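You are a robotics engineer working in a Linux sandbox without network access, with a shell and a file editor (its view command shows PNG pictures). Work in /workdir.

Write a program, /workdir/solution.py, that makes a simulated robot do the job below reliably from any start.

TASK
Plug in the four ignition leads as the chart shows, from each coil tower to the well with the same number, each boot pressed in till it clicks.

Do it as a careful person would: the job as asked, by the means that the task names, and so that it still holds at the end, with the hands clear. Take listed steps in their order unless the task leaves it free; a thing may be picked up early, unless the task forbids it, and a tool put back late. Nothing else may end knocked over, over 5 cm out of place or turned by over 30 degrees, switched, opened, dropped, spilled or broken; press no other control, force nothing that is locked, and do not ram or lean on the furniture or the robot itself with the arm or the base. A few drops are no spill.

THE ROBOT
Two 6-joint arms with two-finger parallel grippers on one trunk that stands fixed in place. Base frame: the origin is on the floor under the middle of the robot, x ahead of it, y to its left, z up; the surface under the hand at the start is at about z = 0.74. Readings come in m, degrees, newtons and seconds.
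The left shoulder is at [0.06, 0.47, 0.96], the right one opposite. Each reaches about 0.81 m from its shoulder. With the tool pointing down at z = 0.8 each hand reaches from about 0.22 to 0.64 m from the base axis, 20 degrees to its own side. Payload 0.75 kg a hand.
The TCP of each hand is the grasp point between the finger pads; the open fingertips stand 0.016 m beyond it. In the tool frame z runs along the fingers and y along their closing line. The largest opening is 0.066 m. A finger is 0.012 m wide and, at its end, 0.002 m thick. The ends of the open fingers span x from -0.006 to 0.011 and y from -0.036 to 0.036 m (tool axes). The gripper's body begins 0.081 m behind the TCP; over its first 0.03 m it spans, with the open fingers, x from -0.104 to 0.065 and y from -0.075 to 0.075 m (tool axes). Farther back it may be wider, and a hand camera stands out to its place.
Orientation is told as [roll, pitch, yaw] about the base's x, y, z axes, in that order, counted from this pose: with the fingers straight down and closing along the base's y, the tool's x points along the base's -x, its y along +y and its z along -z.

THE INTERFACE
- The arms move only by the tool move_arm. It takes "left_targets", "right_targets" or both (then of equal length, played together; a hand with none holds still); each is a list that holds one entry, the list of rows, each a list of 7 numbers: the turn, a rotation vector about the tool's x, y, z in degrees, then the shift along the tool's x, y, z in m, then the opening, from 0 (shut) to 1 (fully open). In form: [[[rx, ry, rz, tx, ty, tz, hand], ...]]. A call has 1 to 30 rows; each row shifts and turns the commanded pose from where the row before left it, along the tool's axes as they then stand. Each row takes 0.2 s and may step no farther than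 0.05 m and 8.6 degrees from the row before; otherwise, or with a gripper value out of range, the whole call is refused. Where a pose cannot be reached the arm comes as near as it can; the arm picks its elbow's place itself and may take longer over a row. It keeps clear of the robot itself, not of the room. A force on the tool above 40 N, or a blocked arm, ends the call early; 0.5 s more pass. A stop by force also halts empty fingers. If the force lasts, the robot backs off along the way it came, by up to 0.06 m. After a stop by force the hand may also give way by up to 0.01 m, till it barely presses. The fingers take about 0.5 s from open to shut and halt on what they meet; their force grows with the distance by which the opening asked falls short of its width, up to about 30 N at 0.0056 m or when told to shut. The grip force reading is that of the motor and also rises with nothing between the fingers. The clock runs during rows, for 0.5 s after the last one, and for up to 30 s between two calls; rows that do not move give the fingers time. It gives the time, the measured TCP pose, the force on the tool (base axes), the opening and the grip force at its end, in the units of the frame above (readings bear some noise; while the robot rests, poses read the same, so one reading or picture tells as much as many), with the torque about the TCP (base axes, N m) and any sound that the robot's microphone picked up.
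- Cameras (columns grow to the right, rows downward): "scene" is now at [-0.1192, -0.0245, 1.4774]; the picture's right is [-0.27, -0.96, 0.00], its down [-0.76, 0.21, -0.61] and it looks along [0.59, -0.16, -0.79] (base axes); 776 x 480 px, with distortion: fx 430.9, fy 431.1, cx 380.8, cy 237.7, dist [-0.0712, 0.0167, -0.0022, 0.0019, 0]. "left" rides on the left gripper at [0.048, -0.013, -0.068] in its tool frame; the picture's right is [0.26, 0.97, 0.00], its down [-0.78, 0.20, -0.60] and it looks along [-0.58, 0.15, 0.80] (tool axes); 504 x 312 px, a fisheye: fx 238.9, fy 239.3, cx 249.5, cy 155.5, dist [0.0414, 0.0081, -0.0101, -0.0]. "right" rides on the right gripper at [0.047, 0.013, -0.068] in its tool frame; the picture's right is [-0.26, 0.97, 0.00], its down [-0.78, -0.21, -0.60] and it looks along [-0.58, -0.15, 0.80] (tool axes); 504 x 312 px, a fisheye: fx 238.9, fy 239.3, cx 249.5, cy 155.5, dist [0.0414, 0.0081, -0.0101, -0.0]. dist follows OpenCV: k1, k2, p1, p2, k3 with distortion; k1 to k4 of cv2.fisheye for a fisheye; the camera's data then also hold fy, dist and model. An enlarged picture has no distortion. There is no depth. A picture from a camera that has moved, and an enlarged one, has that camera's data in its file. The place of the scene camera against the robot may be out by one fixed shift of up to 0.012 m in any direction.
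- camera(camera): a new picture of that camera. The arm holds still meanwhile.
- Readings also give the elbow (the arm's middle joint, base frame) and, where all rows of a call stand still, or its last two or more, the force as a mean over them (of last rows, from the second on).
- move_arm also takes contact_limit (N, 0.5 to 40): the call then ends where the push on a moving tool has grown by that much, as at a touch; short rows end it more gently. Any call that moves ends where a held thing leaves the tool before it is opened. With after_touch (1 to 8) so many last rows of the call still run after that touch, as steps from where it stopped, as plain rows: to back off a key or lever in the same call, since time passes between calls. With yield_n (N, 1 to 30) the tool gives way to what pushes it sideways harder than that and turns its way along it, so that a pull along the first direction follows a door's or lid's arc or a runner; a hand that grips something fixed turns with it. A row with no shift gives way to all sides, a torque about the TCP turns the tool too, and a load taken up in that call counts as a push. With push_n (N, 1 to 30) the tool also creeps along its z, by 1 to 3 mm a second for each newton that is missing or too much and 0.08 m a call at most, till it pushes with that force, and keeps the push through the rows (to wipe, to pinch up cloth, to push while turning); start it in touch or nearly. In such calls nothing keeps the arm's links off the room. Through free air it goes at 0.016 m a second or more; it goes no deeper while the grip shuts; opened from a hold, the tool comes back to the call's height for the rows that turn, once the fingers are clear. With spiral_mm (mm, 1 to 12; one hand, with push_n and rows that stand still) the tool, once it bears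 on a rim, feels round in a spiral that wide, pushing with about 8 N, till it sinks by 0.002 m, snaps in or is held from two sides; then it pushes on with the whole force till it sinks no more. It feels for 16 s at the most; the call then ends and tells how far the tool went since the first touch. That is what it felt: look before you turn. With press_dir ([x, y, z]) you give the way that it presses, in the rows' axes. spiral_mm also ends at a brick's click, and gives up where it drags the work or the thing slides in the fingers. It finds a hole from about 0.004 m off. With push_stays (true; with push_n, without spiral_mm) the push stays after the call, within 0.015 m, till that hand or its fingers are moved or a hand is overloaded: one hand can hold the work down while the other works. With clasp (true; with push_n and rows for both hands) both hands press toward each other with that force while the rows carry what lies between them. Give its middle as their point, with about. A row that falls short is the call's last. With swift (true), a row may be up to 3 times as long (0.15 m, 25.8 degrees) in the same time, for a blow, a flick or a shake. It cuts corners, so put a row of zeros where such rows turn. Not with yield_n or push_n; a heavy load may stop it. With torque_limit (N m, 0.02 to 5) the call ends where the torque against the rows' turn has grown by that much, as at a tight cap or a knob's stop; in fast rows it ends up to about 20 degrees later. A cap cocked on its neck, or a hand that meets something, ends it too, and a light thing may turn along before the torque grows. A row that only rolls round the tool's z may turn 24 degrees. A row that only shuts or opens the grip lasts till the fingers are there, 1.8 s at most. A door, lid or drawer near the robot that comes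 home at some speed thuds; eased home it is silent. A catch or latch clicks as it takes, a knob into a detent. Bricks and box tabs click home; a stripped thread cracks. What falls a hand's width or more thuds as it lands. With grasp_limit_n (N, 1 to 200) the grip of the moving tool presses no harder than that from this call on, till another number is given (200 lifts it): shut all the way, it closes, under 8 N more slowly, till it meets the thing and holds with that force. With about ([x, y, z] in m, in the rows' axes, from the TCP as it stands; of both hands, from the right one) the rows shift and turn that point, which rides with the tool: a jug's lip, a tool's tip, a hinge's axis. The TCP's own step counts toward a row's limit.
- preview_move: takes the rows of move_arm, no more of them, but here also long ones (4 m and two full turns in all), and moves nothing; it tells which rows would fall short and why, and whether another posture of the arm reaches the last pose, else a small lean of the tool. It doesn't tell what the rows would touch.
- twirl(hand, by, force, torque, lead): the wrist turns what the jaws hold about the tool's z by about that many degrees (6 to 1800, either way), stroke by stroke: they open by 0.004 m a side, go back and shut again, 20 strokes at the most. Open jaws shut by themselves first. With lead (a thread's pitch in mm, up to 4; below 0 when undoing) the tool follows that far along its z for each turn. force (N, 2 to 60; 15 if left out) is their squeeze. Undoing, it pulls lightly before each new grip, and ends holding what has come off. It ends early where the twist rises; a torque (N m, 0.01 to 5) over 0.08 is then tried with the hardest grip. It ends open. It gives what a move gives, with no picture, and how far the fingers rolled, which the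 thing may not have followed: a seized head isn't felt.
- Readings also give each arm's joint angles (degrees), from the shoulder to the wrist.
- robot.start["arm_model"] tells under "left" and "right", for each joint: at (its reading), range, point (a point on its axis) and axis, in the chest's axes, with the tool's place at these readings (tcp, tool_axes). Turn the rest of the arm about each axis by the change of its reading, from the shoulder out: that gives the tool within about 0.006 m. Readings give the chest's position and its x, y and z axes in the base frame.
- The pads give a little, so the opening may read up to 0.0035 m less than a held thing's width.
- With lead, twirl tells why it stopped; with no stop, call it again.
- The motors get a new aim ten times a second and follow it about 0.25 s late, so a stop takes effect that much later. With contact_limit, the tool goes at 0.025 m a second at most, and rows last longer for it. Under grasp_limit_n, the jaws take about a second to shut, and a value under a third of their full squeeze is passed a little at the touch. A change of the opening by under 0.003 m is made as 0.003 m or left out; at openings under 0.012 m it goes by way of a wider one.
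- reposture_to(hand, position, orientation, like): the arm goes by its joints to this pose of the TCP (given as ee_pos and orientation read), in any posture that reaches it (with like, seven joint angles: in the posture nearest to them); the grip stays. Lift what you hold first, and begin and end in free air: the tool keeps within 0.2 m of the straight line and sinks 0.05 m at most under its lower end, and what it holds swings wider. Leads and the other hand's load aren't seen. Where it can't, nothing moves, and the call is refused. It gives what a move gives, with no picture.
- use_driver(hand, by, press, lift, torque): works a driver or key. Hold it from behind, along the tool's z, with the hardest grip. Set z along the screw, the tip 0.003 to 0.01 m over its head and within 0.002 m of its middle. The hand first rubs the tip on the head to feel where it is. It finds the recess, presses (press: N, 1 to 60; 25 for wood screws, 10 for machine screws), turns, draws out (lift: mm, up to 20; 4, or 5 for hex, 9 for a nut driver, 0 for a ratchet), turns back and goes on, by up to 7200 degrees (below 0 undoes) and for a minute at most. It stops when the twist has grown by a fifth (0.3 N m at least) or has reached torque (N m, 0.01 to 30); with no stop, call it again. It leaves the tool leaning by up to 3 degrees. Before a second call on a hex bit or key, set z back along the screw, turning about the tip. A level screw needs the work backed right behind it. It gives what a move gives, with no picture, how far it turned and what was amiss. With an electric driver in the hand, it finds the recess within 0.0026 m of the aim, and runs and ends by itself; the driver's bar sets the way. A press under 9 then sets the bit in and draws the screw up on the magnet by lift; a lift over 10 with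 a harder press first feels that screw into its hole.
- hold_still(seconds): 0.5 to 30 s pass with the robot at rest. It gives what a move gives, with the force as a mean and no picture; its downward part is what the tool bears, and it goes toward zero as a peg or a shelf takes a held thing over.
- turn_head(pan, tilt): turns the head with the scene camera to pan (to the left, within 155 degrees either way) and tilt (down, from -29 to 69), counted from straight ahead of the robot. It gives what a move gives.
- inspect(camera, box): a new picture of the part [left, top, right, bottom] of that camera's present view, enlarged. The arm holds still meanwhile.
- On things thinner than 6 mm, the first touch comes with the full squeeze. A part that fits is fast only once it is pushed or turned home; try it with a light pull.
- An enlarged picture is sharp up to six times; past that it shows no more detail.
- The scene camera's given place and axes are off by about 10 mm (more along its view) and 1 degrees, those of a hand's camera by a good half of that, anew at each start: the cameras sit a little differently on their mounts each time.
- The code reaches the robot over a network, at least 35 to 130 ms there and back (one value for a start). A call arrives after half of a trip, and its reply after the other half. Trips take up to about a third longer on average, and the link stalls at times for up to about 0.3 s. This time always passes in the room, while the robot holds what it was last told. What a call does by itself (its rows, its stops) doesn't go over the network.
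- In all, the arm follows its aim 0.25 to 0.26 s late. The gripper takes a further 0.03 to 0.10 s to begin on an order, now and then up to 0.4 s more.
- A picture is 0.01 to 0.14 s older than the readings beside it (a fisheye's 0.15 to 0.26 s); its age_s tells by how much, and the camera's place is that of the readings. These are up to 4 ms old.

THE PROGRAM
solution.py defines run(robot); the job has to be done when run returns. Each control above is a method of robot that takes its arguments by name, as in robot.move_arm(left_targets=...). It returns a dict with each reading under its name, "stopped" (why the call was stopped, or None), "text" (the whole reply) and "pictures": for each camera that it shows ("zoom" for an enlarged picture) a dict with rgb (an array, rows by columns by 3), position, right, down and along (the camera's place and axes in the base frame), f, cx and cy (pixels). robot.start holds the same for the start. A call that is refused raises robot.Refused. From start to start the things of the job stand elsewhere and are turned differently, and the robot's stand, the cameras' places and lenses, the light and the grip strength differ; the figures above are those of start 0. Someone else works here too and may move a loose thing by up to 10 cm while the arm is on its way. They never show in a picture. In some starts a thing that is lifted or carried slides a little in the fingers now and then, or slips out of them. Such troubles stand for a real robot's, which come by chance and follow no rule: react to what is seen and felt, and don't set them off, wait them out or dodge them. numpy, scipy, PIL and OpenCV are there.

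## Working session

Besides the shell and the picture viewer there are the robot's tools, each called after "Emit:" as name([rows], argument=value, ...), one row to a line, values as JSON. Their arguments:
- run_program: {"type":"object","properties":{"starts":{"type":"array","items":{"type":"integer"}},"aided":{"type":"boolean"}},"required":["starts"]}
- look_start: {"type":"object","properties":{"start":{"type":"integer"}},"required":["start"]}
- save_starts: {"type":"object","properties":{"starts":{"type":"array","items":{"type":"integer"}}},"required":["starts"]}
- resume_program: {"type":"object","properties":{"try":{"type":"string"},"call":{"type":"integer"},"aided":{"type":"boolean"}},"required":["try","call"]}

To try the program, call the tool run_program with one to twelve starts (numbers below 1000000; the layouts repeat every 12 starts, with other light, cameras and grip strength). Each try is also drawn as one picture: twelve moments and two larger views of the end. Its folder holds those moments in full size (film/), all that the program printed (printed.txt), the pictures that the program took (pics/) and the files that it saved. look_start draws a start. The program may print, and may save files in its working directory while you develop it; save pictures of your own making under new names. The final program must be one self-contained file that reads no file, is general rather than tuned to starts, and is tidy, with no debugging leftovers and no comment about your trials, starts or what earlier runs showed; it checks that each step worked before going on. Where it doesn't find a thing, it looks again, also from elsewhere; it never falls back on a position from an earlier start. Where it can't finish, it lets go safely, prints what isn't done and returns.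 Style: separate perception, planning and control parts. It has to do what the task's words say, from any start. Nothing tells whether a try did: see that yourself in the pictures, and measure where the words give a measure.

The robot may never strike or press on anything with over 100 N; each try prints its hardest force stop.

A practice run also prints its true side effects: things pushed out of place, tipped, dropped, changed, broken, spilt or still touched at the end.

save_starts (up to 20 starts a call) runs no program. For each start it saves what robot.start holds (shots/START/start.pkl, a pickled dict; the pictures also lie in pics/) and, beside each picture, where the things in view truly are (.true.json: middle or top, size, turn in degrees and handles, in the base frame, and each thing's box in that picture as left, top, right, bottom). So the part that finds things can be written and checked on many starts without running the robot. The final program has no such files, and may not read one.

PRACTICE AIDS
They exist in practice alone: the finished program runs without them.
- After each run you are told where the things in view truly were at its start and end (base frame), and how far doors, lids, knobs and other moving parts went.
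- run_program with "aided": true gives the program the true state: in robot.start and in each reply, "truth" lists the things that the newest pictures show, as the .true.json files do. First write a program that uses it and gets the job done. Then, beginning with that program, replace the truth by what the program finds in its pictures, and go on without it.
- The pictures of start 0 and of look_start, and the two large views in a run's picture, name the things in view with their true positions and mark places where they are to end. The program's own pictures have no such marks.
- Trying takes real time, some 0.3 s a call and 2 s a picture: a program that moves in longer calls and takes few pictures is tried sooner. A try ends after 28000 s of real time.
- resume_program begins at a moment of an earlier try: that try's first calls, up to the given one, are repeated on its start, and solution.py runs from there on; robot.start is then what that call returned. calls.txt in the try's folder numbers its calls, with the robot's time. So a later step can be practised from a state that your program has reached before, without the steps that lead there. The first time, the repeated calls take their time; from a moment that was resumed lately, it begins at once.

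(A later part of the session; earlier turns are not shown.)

Emit:
run_program(starts=[3,101,108], aided=true)

```text
start 3: the program ran to its end; ended at 979 s after 642 calls; force stops 0; side effects: none; picture: runs/030_start3/film.png
truly, at the start (base frame, m): ignition lead middle [0.591, 0.379, 0.745]; long plug boot middle [0.571, 0.255, 0.75], turned -21.0 degrees; short coil boot middle [0.532, 0.277, 0.749], turned -11.0 degrees; ignition lead middle [0.421, 0.29, 0.745]; long plug boot middle [0.395, 0.167, 0.75], turned -24.0 degrees; short coil boot middle [0.357, 0.191, 0.749], turned -14.0 degrees; ignition lead middle [0.448, -0.3, 0.745]; long plug boot middle [0.433, -0.173, 0.75], turned 27.0 degrees; short coil boot middle [0.398, -0.2, 0.749], turned 54.0 degrees; ignition lead middle [0.509, -0.37, 0.745]; long plug boot middle [0.529, -0.246, 0.75], turned -1.0 degrees; short coil boot middle [0.486, -0.255, 0.749], turned 169.0 degrees; ignition chart middle [0.722, -0.098, 0.873], turned -103.0 degrees
truly, at the end (base frame, m): ignition lead middle [0.485, -0.041, 0.931]; long plug boot middle [0.513, -0.105, 0.817], turned 143.0 degrees; short coil boot middle [0.447, 0.024, 0.818], turned 113.0 degrees; ignition lead middle [0.46, -0.032, 0.929]; long plug boot middle [0.513, -0.035, 0.817], turned 149.0 degrees; short coil boot middle [0.404, -0.024, 0.818], turned 110.0 degrees; ignition lead middle [0.467, 0.044, 0.928]; long plug boot middle [0.513, 0.105, 0.817], turned 44.0 degrees; short coil boot middle [0.403, 0.024, 0.818], turned 12.0 degrees; ignition lead middle [0.486, 0.003, 0.933]; long plug boot middle [0.513, 0.035, 0.817], turned 31.0 degrees; short coil boot middle [0.447, -0.024, 0.818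], turned 63.0 degrees
lead for well 2: the grey boot slipped out of the right hand
lead for well 3: the black boot slipped out of the right hand
all four leads are plugged in
plugged 8

start 101: the program ran to its end; ended at 1165 s after 753 calls; force stops 0; side effects: none; picture: runs/030_start101/film.png
truly, at the start (base frame, m): ignition lead middle [0.428, 0.252, 0.748]; long plug boot middle [0.516, 0.156, 0.75], turned 31.0 degrees; short coil boot middle [0.449, 0.135, 0.749], turned 5.0 degrees; ignition lead middle [0.405, 0.15, 0.751]; long plug boot middle [0.372, 0.035, 0.753], turned -39.0 degrees; short coil boot middle [0.342, 0.054, 0.749], turned -32.0 degrees; ignition lead middle [0.277, -0.354, 0.744]; long plug boot middle [0.364, -0.262, 0.75], turned -33.0 degrees; short coil boot middle [0.322, -0.245, 0.749], turned -34.0 degrees; ignition lead middle [0.662, -0.443, 0.745]; long plug boot middle [0.619, -0.325, 0.75], turned 29.0 degrees; short coil boot middle [0.585, -0.355, 0.749], turned 38.0 degrees; ignition chart middle [0.778, -0.023, 0.873], turned -82.0 degrees
truly, at the end (base frame, m): ignition lead middle [0.485, -0.138, 0.933]; long plug boot middle [0.513, -0.205, 0.817], turned -103.0 degrees; short coil boot middle [0.447, -0.077, 0.818], turned -128.0 degrees; ignition lead middle [0.46, -0.128, 0.935]; long plug boot middle [0.513, -0.135, 0.817], turned -151.0 degrees; short coil boot middle [0.404, -0.124, 0.818], turned -146.0 degrees; ignition lead middle [0.487, -0.109, 0.934]; long plug boot middle [0.513, -0.065, 0.818], turned -65.0 degrees; short coil boot middle [0.447, -0.124, 0.818], turned -38.0 degrees; ignition lead middle [0.459, -0.037, 0.932]; long plug boot middle [0.513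, 0.005, 0.817], turned 38.0 degrees; short coil boot middle [0.403, -0.076, 0.818], turned 15.0 degrees
lead for well 2: the grey boot slipped out of the right hand
lead for well 3: the grey boot has slid in the fingers
lead for well 3: the black boot slipped out of the right hand
lead for well 4: an arm was held up on its way
lead for well 4: an arm was held up on its way
lead for well 4: an arm was held up on its way
all four leads are plugged in
plugged 8

start 108: the program ran to its end; ended at 1093 s after 728 calls; force stops 0; side effects: none; picture: runs/030_start108/film.png
truly, at the start (base frame, m): ignition lead middle [0.587, 0.286, 0.745]; long plug boot middle [0.568, 0.162, 0.75], turned -21.0 degrees; short coil boot middle [0.529, 0.185, 0.749], turned -11.0 degrees; ignition lead middle [0.419, 0.201, 0.745]; long plug boot middle [0.478, 0.09, 0.75], turned 16.0 degrees; short coil boot middle [0.433, 0.085, 0.749], turned 26.0 degrees; ignition lead middle [0.338, -0.379, 0.745]; long plug boot middle [0.403, -0.272, 0.75], turned -22.0 degrees; short coil boot middle [0.359, -0.264, 0.749], turned -20.0 degrees; ignition lead middle [0.56, -0.444, 0.745]; long plug boot middle [0.568, -0.319, 0.75], turned 5.0 degrees; short coil boot middle [0.526, -0.332, 0.749], turned 14.0 degrees
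truly, at the end (base frame, m): ignition lead middle [0.535, -0.14, 0.932]; long plug boot middle [0.563, -0.205, 0.817], turned 144.0 degrees; short coil boot middle [0.497, -0.076, 0.818], turned 119.0 degrees; ignition lead middle [0.509, -0.13, 0.927]; long plug boot middle [0.563, -0.135, 0.817], turned 129.0 degrees; short coil boot middle [0.453, -0.124, 0.818], turned 93.0 degrees; ignition lead middle [0.508, -0.036, 0.931]; long plug boot middle [0.563, 0.005, 0.817], turned 49.0 degrees; short coil boot middle [0.453, -0.076, 0.818], turned 25.0 degrees; ignition lead middle [0.534, -0.096, 0.932]; long plug boot middle [0.563, -0.065, 0.817], turned 37.0 degrees; short coil boot middle [0.497, -0.124, 0.818], turned 80.0 degrees
lead for well 2: the grey boot slipped out of the right hand
lead for well 3: the black boot slipped out of the right hand
all four leads are plugged in
plugged 8
```

```bash
cd /workdir && python3 dev/sum.py 030 | cut -c1-120; grep -n -B4 -A2 "held up" runs/030_start101/trace.txt | cut -c1-230 | head -40
```

```text
== 030_start101 [753] END t 1165.1
  [30] move_arm ['heard: thud, thud']
  [35] SETBACK the grey boot slipped out of the right hand
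  W2 [80+42] hold -2 1 4 sup 66,69,67 lu1 32mm/22N*
  T2 [127+33] hold -8 -2 -1 sup 65,55,55 lu1 14mm/16N*
  [225] SETBACK the grey boot has slid in the fingers
  W3 [257+] hold -5 -1 1 sup  lu0 
  [258] SETBACK the black boot slipped out of the right hand
  W3 [285+42] hold -1 -2 -2 sup 69,70,72 lu1 31mm/24N*
  T3 [332+33] hold -5 -1 0 sup 68,60,53 lu1 17mm/22N*
  [408] move_arm ['stopped in row 5 (right hand): the arm was blocked; the commanded pose is now the measured one']
  [408] SETBACK an arm was held up on its way
  [414] move_arm ['stopped in row 8 (right hand): the arm was blocked; the commanded pose is now the measured one']
  [414] SETBACK an arm was held up on its way
  [421] move_arm ['stopped in row 2 (right hand): the arm was blocked; the commanded pose is now the measured one']
  [421] SETBACK an arm was held up on its way
  W4 [483+49] hold -7 -0 -2 sup 65,63,60 lu1 26mm/19N 31mm/16N*
  T4 [537+42] hold -6 0 -1 sup 64,54,54 lu1 16mm/13N*
  W1 [621+43] hold -0 1 -2 sup 62,61,58 lu1 33mm/30N*
  T1 [669+76] hold -30 -2 4 sup 64,56,59,59,60,60 lu1 10mm/29N 16mm/16N*
== 030_start108 [728] END t 1092.9
  [29] move_arm ['heard: thud, thud']
  [34] SETBACK the grey boot slipped out of the right hand
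  W2 [75+41] hold 0 -2 -1 sup 68,72,71 lu1 33mm/32N*
  T2 [121+50] hold -9 -3 2 sup 60,52,43,43,49,48 lu1 16mm/24N*
  W3 [246+] hold 0 -1 2 sup  lu0 
  [247] SETBACK the black boot slipped out of the right hand
  W3 [273+38] hold -1 2 -3 sup 66,73,71 lu1 31mm/27N*
  T3 [316+44] hold 0 -2 2 sup 64,62,59 lu1 17mm/28N*
  W4 [402+47] hold -2 0 -2 sup 62,63,60 lu1 32mm/19N*
  T4 [454+57] hold -22 -1 2 sup 57,53,44,43 lu1 9mm/10N 14mm/23N*
  W1 [558+79] hold -4 -3 -2 sup 61,56,50,50 lu1 28mm/29N 31mm/20N*
  T1 [642+78] hold -31 1 4 sup 60,53,55,51,55,53 lu1 10mm/30N 15mm/25N*
== 030_start3 [642] END t 979.0
  [30] move_arm ['heard: thud, thud']
  [35] SETBACK the grey boot slipped out of the right hand
  W2 [79+37] hold -0 -2 -3 sup 68,72,71 lu1 32mm/25N*
  T2 [121+33] hold -3 -3 3 sup 64,56,55 lu1 16mm/26N*
  W3 [231+] hold -5 2 1 sup  lu0 
  [232] SETBACK the black boot slipped out of the right hand
  W3 [260+38] hold -0 -2 -3 sup 64,68,66 lu1 34mm/25N*
  T3 [303+37] hold -4 1 1 sup 59,56,58 lu1 16mm/28N*
  W4 [382+40] hold -2 1 -3 sup 61,64,61 lu1 33mm/22N*
  T4 [427+51] hold -26 2 0 sup 63,58,56 lu1 9mm/17N 16mm/30N*
  W1 [521+43] hold -2 -2 -4 sup 61,57,53 lu1 33mm/29N*
  [569] move_arm ["left hand out of reach, approached as far as the arm can: row 11 (row 11: the arm can't take that pos
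  T1 [570+64] hold -24 -2 3 sup 65,57,60,59 lu1 9mm/28N 15mm/25N*
148-[406] #84 held_boot sup 0.67 cost -78 [-0.1 -1.2 -2.7 -1.3 -0.6 -1. ]
149-[406]    hold [-0.6 -0.7 -2.2] w 0.0129 
150-[406] > carry well 4 tower 4 t 664.5
151-[408] move_arm ['stopped in row 5 (right hand): the arm was blocked; the commanded pose is now the measured one']
152:[408] SETBACK an arm was held up on its way
153-[408]   travel right [ 44.  29.  90.  92.  30. -90.] err 75/8 left [ 43.   4.  94.  14.  60. -35.] err 4/0 4.5s
154-[408] > recover well 4 t 669.0
--
159-[413]    hold [-0.5 -1.5 -2.8] w 0.0129 
160-[413] > fit_lead well 4 tower 4 t 672.3
161-[413] > carry well 4 tower 4 t 672.3
162-[414] move_arm ['stopped in row 8 (right hand): the arm was blocked; the commanded pose is now the measured one']
163:[414] SETBACK an arm was held up on its way
164-[414]   travel right [ 43.  27.  88.  71.  34. -65.] err 65/6 left [ 41.   2.  96.  15.  60. -37.] err 8/1 3.0s
165-[414] > recover well 4 t 675.3
--
170-[419]    hold [-0.7 -1.6 -2.8] w 0.0129 
171-[419] > fit_lead well 4 tower 4 t 678.6
172-[419] > carry well 4 tower 4 t 678.6
173-[421] move_arm ['stopped in row 2 (right hand): the arm was blocked; the commanded pose is now the measured one']
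174:[421] SETBACK an arm was held up on its way
175-[421]   travel right [ 41.  25.  85.  56.  42. -46.] err 55/7 left [ 38.   0.  98.  16.  61. -39.] err 2/0 2.9s
176-[421] > recover well 4 t 681.5
```

```bash
cd /workdir; ls; wc -l src/*; cat dev/build.sh; ls runs 2>/dev/null | tail -20
```

```text
__pycache__
dev
pics
runs
shots
solution.py
src
src_024
src_025
src_026
src_029
start0
tmp
   84 src/p0_geometry.py
  226 src/p1_fit.py
  148 src/p2_models.py
  206 src/p3_find.py
  203 src/p4_plan.py
  209 src/p6_control.py
  570 src/p7_job.py
 1646 total
#!/bin/bash
cd /workdir; if [ "$1" = final ]; then cat src/p*.py > solution.py; else cat src/p*.py dev/extra.py dev/shim.py > solution.py; fi; python3 -m py_compile solution.py
026_start106
026_start107
026_start108
026_start109
026_start110
026_start111
027_start102
027_start104
027_start105
027_start107
027_start6
028_start104
028_start107
028_start2
029_start104
029_start107
029_start2
030_start101
030_start108
030_start3
```

```bash
cd /workdir; cat src/p7_job.py
```

```text
# ======================================================================================
# Control: looking
# ======================================================================================

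def park(link, *arms):
    link.travel({arm: pose(TOOL_DOWN, [0.28, 0.38 * arm.side, 1.10]) for arm in arms}, 0.045)


def calibrate_camera(arm):
    """Measures where the hand's camera sits, from its view of the fingers against the table."""
    best = None
    for x, y in ((0.32, 0.30), (0.36, 0.38), (0.30, 0.24)):
        arm.travel(pose(TOOL_DOWN, [x, y * arm.side, 0.95]), 0.045)
        view = arm.link.picture(arm.name)
        fit = fit_fingers(view, arm.tool, arm.width)
        if best is None or fit.support > best:
            best, arm.mount = fit.support, inverse(fit.pose) @ arm.tool
        if best > 0.66:
            return
    if best < 0.45:
        raise Setback(f"the {arm.name} camera does not show the fingers")


def measure_hold(arm, sure=False):
    """Measures how the boot sits in the fingers; gives the picture."""
    view = arm.picture()
    fit = held_boot(view, arm.kind, arm.tool, arm.width, arm.hold, sure)
    if sure and fit.support < arm.kind.support:
        fit = min(fit, held_boot(view, arm.kind, arm.tool, arm.width, arm.hold), key=lambda f: f.cost)
    arm.hold_seen = fit.support > 0.3
    if arm.hold_seen:
        arm.hold = fit.pose
    return view


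class Workplace:
    """The table and the engine as the scene camera shows them."""

    def __init__(self, link):
        self.link, self.correction = link, np.eye(4)
        self.seated = {}                # the kind and the tip's place of the boot in each filled socket
        for pan, tilt in ((0, 50), (-10, 55), (10, 46)):
            self.look(pan, tilt)
            rough = find_engine(self.overview).pose
            view = self.close_up(apply(rough, PLATE), 25)
            fit = fit_engine(view, rough, 1, 0.01)
            self.well_numbers = read_numbers(view, fit.pose, WELL_LABELS, WELL_LABEL_HALF, True)
            self.tower_numbers = read_numbers(view, fit.pose, TOWER_LABELS, TOWER_LABEL_HALF, False)
            if fit.support > 0.45 and self.well_numbers and self.tower_numbers:
                break
        else:
            raise Setback("the engine and its numbers are not made out")
        fix = scene_correction(view, fit.pose)
        self.engine = fix @ fit.pose
        self.correction = fix
        self.overview.pose = fix @ self.overview.pose

    def look(self, pan, tilt):
        self.link.call("turn_head", pan=pan, tilt=tilt)
        self.overview = self.link.picture("scene")
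        self.overview.pose = self.correction @ self.overview.pose

    def close_up(self, points, margin=0):
        pixels = self.overview.project(points)
        view = self.link.picture("scene", np.r_[np.maximum(pixels.min(0) - margin, 0),
                                                np.minimum(pixels.max(0) + margin, self.overview.size - 1)])
        view.pose = self.correction @ view.pose
        return view

    def sight_engine(self, arm, view, guess, degrees, metres):
        """The engine's pose in the frame of an arm's readings."""
        hidden, seated = arm.cover(view), list(self.seated.values())
        fit = fit_engine(view, guess, degrees, metres, hidden, seated)
        if fit.support < 0.5 and metres < 0.01:
            fit = min(fit, fit_engine(view, guess, 2.5, 0.01, hidden, seated), key=lambda f: f.cost)
        if fit.support < 0.35:
            raise Setback(f"the {arm.name} camera does not make out the engine")
        return fit.pose

    def overshoot(self, kind, boot, heading):
        """How much farther along the heading a held boot is than a pose in the engine's frame says."""
        view = self.close_up([(self.engine @ boot)[:3, 3]], 40)
        offset, share = tip_offset(view, kind, self.engine @ boot), heading @ view.pose[:3, 0]
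        return offset / share if offset is not None and abs(share) > 0.5 else kind.bias

    def views_of_table(self, side):
        """Yields pictures of the table: of that side first, then of the rest, then from the hands."""
        for s, near, far in ((side, 0.02, 0.56), (-side, 0.02, 0.56), (side, -0.25, 0.25)):
            yield self.close_up([(x, self.engine[1, 3] + s * y, TABLE) for x in (0.24, 0.72) for y in (near, far)]), None
        for arm in (self.link.arms[side], self.link.arms[-side]):
            for x, y in ((0.28, 0.42), (0.45, 0.42), (0.45, 0.25), (0.26, 0.15)):
                arm.travel(pose(TOOL_DOWN, [x, y * arm.side, 1.0]))
                view = arm.picture()
                yield view, arm.cover(view)
            park(self.link, arm)


# ======================================================================================
# Control: taking a lead in both hands
# ======================================================================================

def grip(arm, kind, hold):
    arm.set_opening(0)
    if not 0.45 < arm.width / (2 * kind.radius) < 1.05:
        arm.set_opening(0.04)
        raise Setback(f"the fingers did not close on the {kind.name} boot")
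    arm.kind, arm.hold = kind, hold


def pick(arm, kind, boot, engine):
    """Takes a boot off the table, following it with the hand's camera, and lifts the lead."""
    def plan():
        slant, grasp = plan_pick(arm.kinematics, kind, boot, engine)
        if grasp is None:
            raise Setback(f"the {kind.name} boot lies out of reach")
        return slant, grasp

    arm.opening, height = 0.04, 0.08
    slant, grasp = plan()
    arm.travel(within_reach(arm.kinematics, shifted(grasp, UP * 0.22)), 0.045)
    for _ in range(6):
        arm.reach(shifted(grasp, UP * height), tolerance=0.004)
        view, before = arm.picture(), boot
        seen = lying_boots(view, kind, before[2, 3] - kind.radius, lambda p: norm(p - before[:3, 3]) < 0.2,
                           arm.cover(view), 0.01)
        if not seen:
            raise Setback(f"the {kind.name} boot is not where it was")
        boot = min(seen, key=lambda b: norm(b[:3, 3] - before[:3, 3]))
        slant, grasp = plan()
        off = norm(flat(boot[:3, 3] - before[:3, 3]))
        if height < 0.05 and off < 0.012:
            break
        height = 0.025 if off < 0.04 else 0.08
    else:
        raise Setback(f"the {kind.name} boot is not made out clearly")
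    arm.opening = 2 * kind.radius + 0.012
    arm.reach(shifted(grasp, UP * 0.016), 0.01, 0.002)
    arm.glide(shifted(grasp, UP * -0.004), 0.002, contact_limit=8)
    arm.bear_down(3)
    grip(arm, kind, nominal_hold(kind, slant))
    measure_hold(arm)
    arm.move_by(UP * 0.08)
    arm.travel(within_reach(arm.kinematics, shifted(arm.tool, UP * 0.2)))


def offer(giver, taker, engine):
    """Holds the lead up so that its other boot hangs free; gives where that boot should hang."""
    tool, hanging = plan_offer(giver.side, giver.hold, GREY if giver.kind is BLACK else BLACK, engine)
    if taker.kind:
        stand = plan_stand(taker.kind, hanging, compass(-taker.side * 72), 0)
        giver.link.travel({giver: tool, taker: stand})
        taker.release(0.06)
        taker.move_by(-stand[:3, 2] * 0.06)
    else:
        giver.travel(shifted(tool, EY * giver.side * 0.2 + UP * 0.02))
        giver.travel(tool)
    return hanging


def locate_hanging(arm, kind, expected):
    """The pose of a hanging boot, looked for from one side after another."""
    arm.opening = arm.FULL_OPENING
    arm.travel(shifted(plan_stand(kind, expected, compass(-arm.side * 72), 0.2, 15), UP * 0.04), 0.045)
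    for degrees, back, steeper, within in ((75, 0.14, 20, 0.09), (95, 0.15, 15, 0.09), (55, 0.16, 32, 0.11),
                                           (75, 0.2, 10, 0.14)):
        arm.travel(plan_stand(kind, expected, compass(-arm.side * degrees), back, steeper))
        arm.link.wait(1.5)
        view = arm.picture()
        boot = hanging_boot(view, kind, expected, within, arm.cover(view))
        if boot is not None:
            return boot
    raise Setback(f"the hanging {kind.name} boot is not seen")


def follow_hanging(arm, kind, boot, within):
    """The pose of a hanging boot close before the fingers."""
    view = arm.picture()
    seen = track_boot(view, kind, boot, within, arm.cover(view))
    if seen is None:
        seen = hanging_boot(view, kind, boot, 0.04, arm.cover(view))
    if seen is None:
        raise Setback(f"the hanging {kind.name} boot is lost from view")
    return seen


def take_hanging(arm, kind, expected):
    """Takes a hanging boot; comes in flatter where the hand pushes it away by its cable."""
    heading = compass(-arm.side * 72)
    boot = locate_hanging(arm, kind, expected)
    arm.opening = 0.055
    arm.travel(plan_stand(kind, boot, heading, 0.07))
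    boot = follow_hanging(arm, kind, boot, 0.02)
    steeper = -2
    arm.reach(plan_stand(kind, boot, heading, 0.025, steeper), 0.015)
    boot = follow_hanging(arm, kind, boot, 0.01)
    for _ in range(6):
        arm.reach(plan_stand(kind, boot, heading, 0, steeper), 0.008, 0.002)
        seen = follow_hanging(arm, kind, boot, 0.008)
        slant, along, across = hold_errors(kind, inverse(arm.tool) @ seen)
        if abs(across) < 0.005 and -0.004 < along < 0.006:
            grip(arm, kind, nominal_hold(kind, slant, along, across))
            measure_hold(arm)
            return
        if across > 0.005 and steeper > -12:
            steeper -= 4
            arm.reach(plan_stand(kind, boot, heading, 0.005, steeper), 0.008)
            arm.link.wait(3)
        else:
            boot = seen
    raise Setback(f"the hanging {kind.name} boot does not come between the fingers")


def lay_down(arm, engine):
    """Lays the held boot on the table beside the engine, with the rest of its lead trailing."""
    place = [0.46, engine[1, 3] + 0.3 * arm.side, TABLE + 0.035]
    tool = max((tool_pose(arm.hold, place, compass(a), -UP) for a in range(0, 360, 30)), key=arm.kinematics.room)
    arm.travel(within_reach(arm.kinematics, shifted(tool, UP * 0.26)))
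    arm.travel(tool, 0.015)
    arm.move_by(UP * -0.04, 0.004, contact_limit=8)
    arm.release(0.045)


# ======================================================================================
# Control: plugging
# ======================================================================================

class Socket:
    """A well or a tower, with the boot that goes into it and the arm that serves it."""

    FIRST_LOOKS = ((0.055, 0.04, 45), (0.05, 0.05, 58), (0.1, 0.04, 35))       # back, up, pitch
    AIMS = ((0, 0), (1.7, 0), (-1.7, 0), (0, 2), (0, -2), (3.4, 0), (-3.4, 0),  # mm ahead and aside
            (2.5, 2), (-2.5, -2), (2.5, -2), (-2.5, 2))

    def __init__(self, name, place, kind, arm, workplace):
        self.name, self.place, self.kind, self.arm, self.workplace = name, place, kind, arm, workplace
        self.heading = None             # the way the fingers point at this socket
        self.jammed = False             # a boot is in it that neither clicks nor comes out

    @property
    def plugged(self):
        return self in self.workplace.seated

    def over(self, engine, back, up, pitch=10):
        """The tool's pose that has the boot's tip so far before and above the opening.

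        The boot is upright, unless the fingers have to point down by at least some pitch.
        """
        hold = self.arm.hold if self.arm.kind else nominal_hold(self.kind)
        tip = apply(engine, self.place) + UP * up - self.heading * back
        steeper = max(pitch - SLANT[self.kind] - hold_errors(self.kind, hold)[0], 0)
        return tipped(tool_pose(hold, tip, engine[:3, 2], self.heading), self.heading, steeper, tip)

    def sight(self, engine, degrees, metres):
        """Measures the hold, if there is one, and the engine's pose in one picture."""
        arm = self.arm
        view = measure_hold(arm, sure=metres < 0.005) if arm.kind else arm.picture()
        if arm.kind and not arm.can_plug:
            raise Setback(f"the {self.kind.name} boot has slid in the fingers")
        return self.workplace.sight_engine(arm, view, engine, degrees, metres)

    def first_sight(self):
        """Finds the engine with the hand's camera, from one stand after another."""
        for look in self.FIRST_LOOKS:
            self.arm.reach(self.over(self.workplace.engine, *look))
            try:
                return self.sight(self.workplace.engine, 3, 0.014)
            except Setback:
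                if look is self.FIRST_LOOKS[-1] or self.arm.kind and not self.arm.can_plug:
                    raise

    def line_up(self, engine):
        """Sets the boot upright just over the opening; gives the engine's pose as seen from there."""
        arm = self.arm
        for _ in range(4):
            arm.reach(self.over(engine, 0, 0.016))
            height = 0.010 if self.kind is BLACK else 0.007
            arm.move_by(UP * (apply(engine, self.place)[2] + height - arm.boot[2, 3]), 0.003)
            arm.trim(arm.hold[:3, 3], apply(engine, self.place))
            engine = self.sight(engine, 0.5, 0.002)
            off = arm.boot[:3, 3] - apply(engine, self.place)
            if angle(arm.boot[:3, 2], engine[:3, 2]) < 3 and norm(flat(off)) < 0.004:
                break
        return engine

    def enter(self, aim):
        """Lowers the tip, keeping it over the aim, till it is in the opening or meets something."""
        arm = self.arm
        for _ in range(20):
            if -0.001 < arm.boot[2, 3] - aim[2] < 0.006:
                arm.trim(arm.hold[:3, 3], aim)
            arm.move_by(UP * -0.002, 0.001)
            if arm.boot[2, 3] < aim[2] - 0.003 or arm.push > 7:
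                return

    def press(self, rim, clicks, deepest, hardest):
        """Pushes harder and harder till a click is heard or that depth is reached; gives the depth."""
        arm = self.arm
        for _ in range(30):
            depth = rim - arm.boot[2, 3]
            limit = hardest if depth > 0.005 else 16
            if arm.link.clicks > clicks or depth > deepest:
                break
            if arm.push > limit:
                arm.link.wait(1.5)
                if rim - arm.boot[2, 3] < depth + 0.001:
                    break
            else:
                arm.bear_down(min(arm.push + 5, limit + 2))
        arm.ease_off()
        return rim - arm.boot[2, 3]

    def grip_anew(self, higher):
        """Takes a boot that stands in its socket so that the hand stays clear of the engine."""
        arm, boot = self.arm, self.arm.boot
        arm.set_opening(2 * self.kind.radius + 0.006)
        arm.reach(tool_pose(nominal_hold(self.kind, 2, higher), boot[:3, 3], boot[:3, 2], self.heading), 0.003, 0.002)
        grip(arm, self.kind, inverse(arm.tool) @ boot)

    def seat(self, rim, clicks):
        """Presses a boot home whose tip is at the opening; tells whether it clicked."""
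        kind, free = self.kind, free_depth(self.kind, self.arm.hold)
        deepest = np.inf if free > kind.seat else np.clip(free - 0.003, kind.seat * 0.55, kind.seat * 0.7)
        for hardest, higher in ((32, 0.002), (35, 0.005), (37, None)):
            depth = self.press(rim, clicks, deepest, hardest)
            if self.arm.link.clicks > clicks or depth < 0.004 or higher is None:
                return self.arm.link.clicks > clicks
            if depth > kind.seat * 0.5:
                self.grip_anew(higher)
                deepest = np.inf

    def plug(self):
        arm, clicks = self.arm, self.arm.link.clicks
        engine = self.first_sight()
        arm.reach(self.over(engine, 0.025, 0.02, 30))
        engine = self.sight(engine, 1, 0.004)
        for ahead, aside in np.array(self.AIMS) / 1000:
            engine = self.line_up(engine)
            opening = apply(engine, self.place)
            if self.kind is BLACK:      # its tip is beyond the edge of the hand's picture
                ahead -= self.workplace.overshoot(self.kind, inverse(engine) @ arm.boot, self.heading)
            self.enter(opening + self.heading * ahead + np.cross(UP, self.heading) * aside)
            if self.seat(opening[2], clicks):
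                self.workplace.seated[self] = self.kind, self.place - UP * self.kind.seat
                return self.leave()
            self.draw_out(opening[2])
        raise Setback(f"the {self.kind.name} boot did not click into {self.name}")

    def draw_out(self, rim):
        """Pulls the boot out, gently at first and then in short tugs, for as long as it keeps coming."""
        arm, heights = self.arm, []
        while arm.boot[2, 3] < rim + 0.006 + 0.0003 * max(-arm.push - 5, 0):
            heights.append(arm.boot[2, 3])
            if len(heights) > 30 and heights[-1] < heights[-30] + 0.002:
                arm.ease_off()
                self.jammed = True
                raise Setback(f"the {self.kind.name} boot does not come out of {self.name}")
            if len(heights) < 8:
                arm.bear_down(arm.push - 4)
            else:
                arm.bear_down(max(arm.push - 12, -37), 0.045)

    def leave(self):
        arm = self.arm
        arm.release(2 * self.kind.radius + 0.012)
        arm.move_by(-self.heading * 0.04 + UP * 0.02, 0.015)
        arm.move_by(-self.heading * 0.06 + UP * 0.06)
        park(arm.link, arm)

    def unplug(self):
        """Takes the boot out again, to get hold of its lead."""
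        arm, seat = self.arm, self.kind.seat
        arm.opening = 0.045
        arm.travel(within_reach(arm.kinematics, self.over(self.workplace.engine, 0.14, 0.16)))
        engine = self.first_sight()
        for back, up, degrees, metres in ((0.05, 0.03 - seat, 1.5, 0.005), (0.02, 0.008 - seat, 0.7, 0.003)):
            arm.reach(self.over(engine, back, up))
            engine = self.sight(engine, degrees, metres)
        arm.reach(self.over(engine, 0, 0.002 - seat), 0.008, 0.002)
        grip(arm, self.kind, inverse(arm.tool) @ engine @ pose(p=self.place - UP * seat))
        del self.workplace.seated[self]
        self.draw_out(apply(engine, self.place)[2])
        arm.move_by(UP * 0.03)
        arm.hold = nominal_hold(self.kind)
        measure_hold(arm)


# ======================================================================================
# Control: the job
# ======================================================================================

def on_table(points):
    return (points[:, 0] > 0.2) & (points[:, 0] < 0.75) & (np.abs(points[:, 1]) < 0.7)


class Job:
    ATTEMPTS = 9

    def __init__(self, robot):
        self.link = Link(robot)
        self.workplace = self.engine = None
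        self.cylinders = []             # (well, tower) in the order of work
        self.missed = []                # where picks have failed

    def prepare(self):
        arms = self.link.arms
        park(self.link, *arms.values())
        self.workplace = Workplace(self.link)
        self.engine = self.workplace.engine
        for arm in arms.values():
            calibrate_camera(arm)
            park(self.link, arm)
        leads = []
        for number, place in zip(self.workplace.well_numbers, WELLS):
            side, tower = (1 if place[1] > 0 else -1), TOWERS[self.workplace.tower_numbers.index(number)]
            leads.append((Socket(f"well {number}", place, BLACK, arms[side], self.workplace),
                          Socket(f"tower {number}", tower, GREY, arms[-side], self.workplace)))
        self.cylinders, headings = plan_order(leads, self.engine)
        for socket, heading in headings.items():
            socket.heading = heading

    def choose_boot(self, well, tower):
        """The lying boot that is best taken first, as (arm, kind, pose), if possible by the hand that will plug it."""
        takers = ((tower.arm, GREY, 0), (well.arm, BLACK, 0.4), (well.arm, GREY, 1.0), (tower.arm, BLACK, 1.2))
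        options = []
        for count, (view, hidden) in enumerate(self.workplace.views_of_table(tower.arm.side)):
            boots = {kind: lying_boots(view, kind, TABLE, on_table, hidden, 0.002 if hidden is None else 0.01)
                     for kind in (GREY, BLACK)}
            for arm, kind, cost in takers:
                for boot in boots[kind]:
                    slant = plan_pick(arm.kinematics, kind, boot, self.engine)[0]
                    if slant is not None:
                        misses = sum(norm(at - boot[:3, 3]) < 0.02 for at in self.missed)
                        options.append((cost + boot[0, 3] - slant / 50 + 0.4 * misses, len(options), arm, kind, boot))
            if options and (count >= 2 or min(options)[0] < 0.8):
                return min(options)[2:]
        raise Setback("no loose lead is seen within reach")

    def pick_lead(self, well, tower):
        """Picks up a loose lead; one that only the wrong hand reaches is first laid nearer."""
        for _ in range(3):
            arm, kind, boot = self.choose_boot(well, tower)
            park(self.link, *self.link.arms.values())
            self.missed.append(boot[:3, 3])
            pick(arm, kind, boot, self.engine)
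            self.missed.clear()
            if (arm is well.arm) == (kind is BLACK):
                return
            lay_down(arm, self.engine)
            self.withdraw()
        raise Setback("no lead lies where its own hand can take it")

    def take_lead(self, well, tower):
        """Gets each boot of a lead well into the hand that will plug it."""
        if well.plugged:
            well.unplug()
            self.lift_hands()
        if well.arm.kind is GREY or tower.arm.kind is BLACK:
            self.put_back(well, tower)
        if not (well.arm.kind or tower.arm.kind):
            self.pick_lead(well, tower)
        for _ in range(4):
            taker, giver = sorted((well, tower), key=lambda s: (s.arm.kind is not None, s.arm.holds_well))
            if taker.arm.holds_well:
                return
            take_hanging(taker.arm, taker.kind, offer(giver.arm, taker.arm, self.engine))
        raise Setback("the boots do not sit well in the fingers")

    def carry(self, well, tower):
        """Brings the black boot before its well, with the grey one waiting above its tower."""
        black, grey = well.arm, tower.arm
        self.link.travel({arm: pose(arm.tool[:3, :3], flat(arm.tool[:3, 3]) + UP * 1.04 + EY * arm.side * 0.02)
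                          for arm in (black, grey)})
        waiting = tower.over(self.engine, 0.05, 0.2)
        self.link.travel({grey: within_reach(grey.kinematics, waiting),
                          black: within_reach(black.kinematics, well.over(self.engine, 0.06, 0.18))})
        self.link.travel({black: well.over(self.engine, *well.FIRST_LOOKS[0]), grey: tower.over(self.engine, 0.05, 0.065, 42)})
        measure_hold(grey)
        if not grey.holds_well:
            raise Setback("the grey boot has slid in the fingers")

    def fit_lead(self, well, tower):
        if not (well.plugged and tower.arm.can_plug):
            self.take_lead(well, tower)
            self.carry(well, tower)
            well.plug()
        tower.plug()

    def lift_hands(self, height=1.0):
        """Takes the hands that hold something up and clear of the engine, together."""
        goals = {arm: within_reach(arm.kinematics, shifted(arm.tool, UP * max(height - arm.tool[2, 3], 0)))
                 for arm in self.link.arms.values() if arm.kind}
        if goals:
            self.link.travel(goals, 0.02)

    def withdraw(self):
        """Parks the empty hands."""
        for arm in self.link.arms.values():
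            if not arm.kind:
                arm.release(max(arm.opening, 0.035))
                if arm.tool[2, 3] < 1.05:
                    arm.move_by(UP * 0.03 - arm.tool[:3, 2] * 0.1)
                park(self.link, arm)

    def recover(self, well):
        """After a setback: parks empty hands and lifts the others clear."""
        self.link.wait(1.5)
        self.link.check_grips()
        self.withdraw()
        self.lift_hands(0.93 if well.plugged else 1.0)
        for arm in self.link.arms.values():
            if arm.kind:
                measure_hold(arm)

    def work_on(self, well, tower):
        for attempt in range(self.ATTEMPTS):
            try:
                if attempt:
                    self.recover(well)
                if attempt and attempt % 3 == 0:
                    self.put_back(well, tower)
                if not tower.plugged:
                    self.fit_lead(well, tower)
                return
            except Setback as setback:
                print(f"lead for {well.name}: {setback}")
                if well.jammed or tower.jammed:
                    break
        self.put_back(well, tower)
        self.let_go()

    def put_back(self, well, tower):
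        """Lays the lead that the hands hold on the table, unless one of its boots is in the engine."""
        giver, taker = sorted((well.arm, tower.arm), key=lambda arm: arm.kind is None)
        if giver.kind and not (well.plugged or well.jammed or tower.jammed):
            self.lift_hands()
            offer(giver, taker, self.engine)
            self.withdraw()
            lay_down(giver, self.engine)
            self.withdraw()

    def let_go(self):
        """Opens both hands where they are and takes them clear."""
        for arm in self.link.arms.values():
            if arm.kind:
                arm.release(0.04)
        self.withdraw()

    def run(self):
        try:
            self.prepare()
            for well, tower in self.cylinders:
                self.work_on(well, tower)
        except Setback as setback:
            print(f"the work is broken off: {setback}")
            with contextlib.suppress(Setback):
                self.let_go()
        self.report()

    def report(self):
        empty = [socket.name for lead in self.cylinders for socket in lead if not socket.plugged]
        if not self.cylinders:
            print("not done: no lead is plugged in")
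        elif empty:
            print(f"not done: no boot has clicked into {', '.join(empty)}")
        else:
            print("all four leads are plugged in")


def run(robot):
    Job(robot).run()
```

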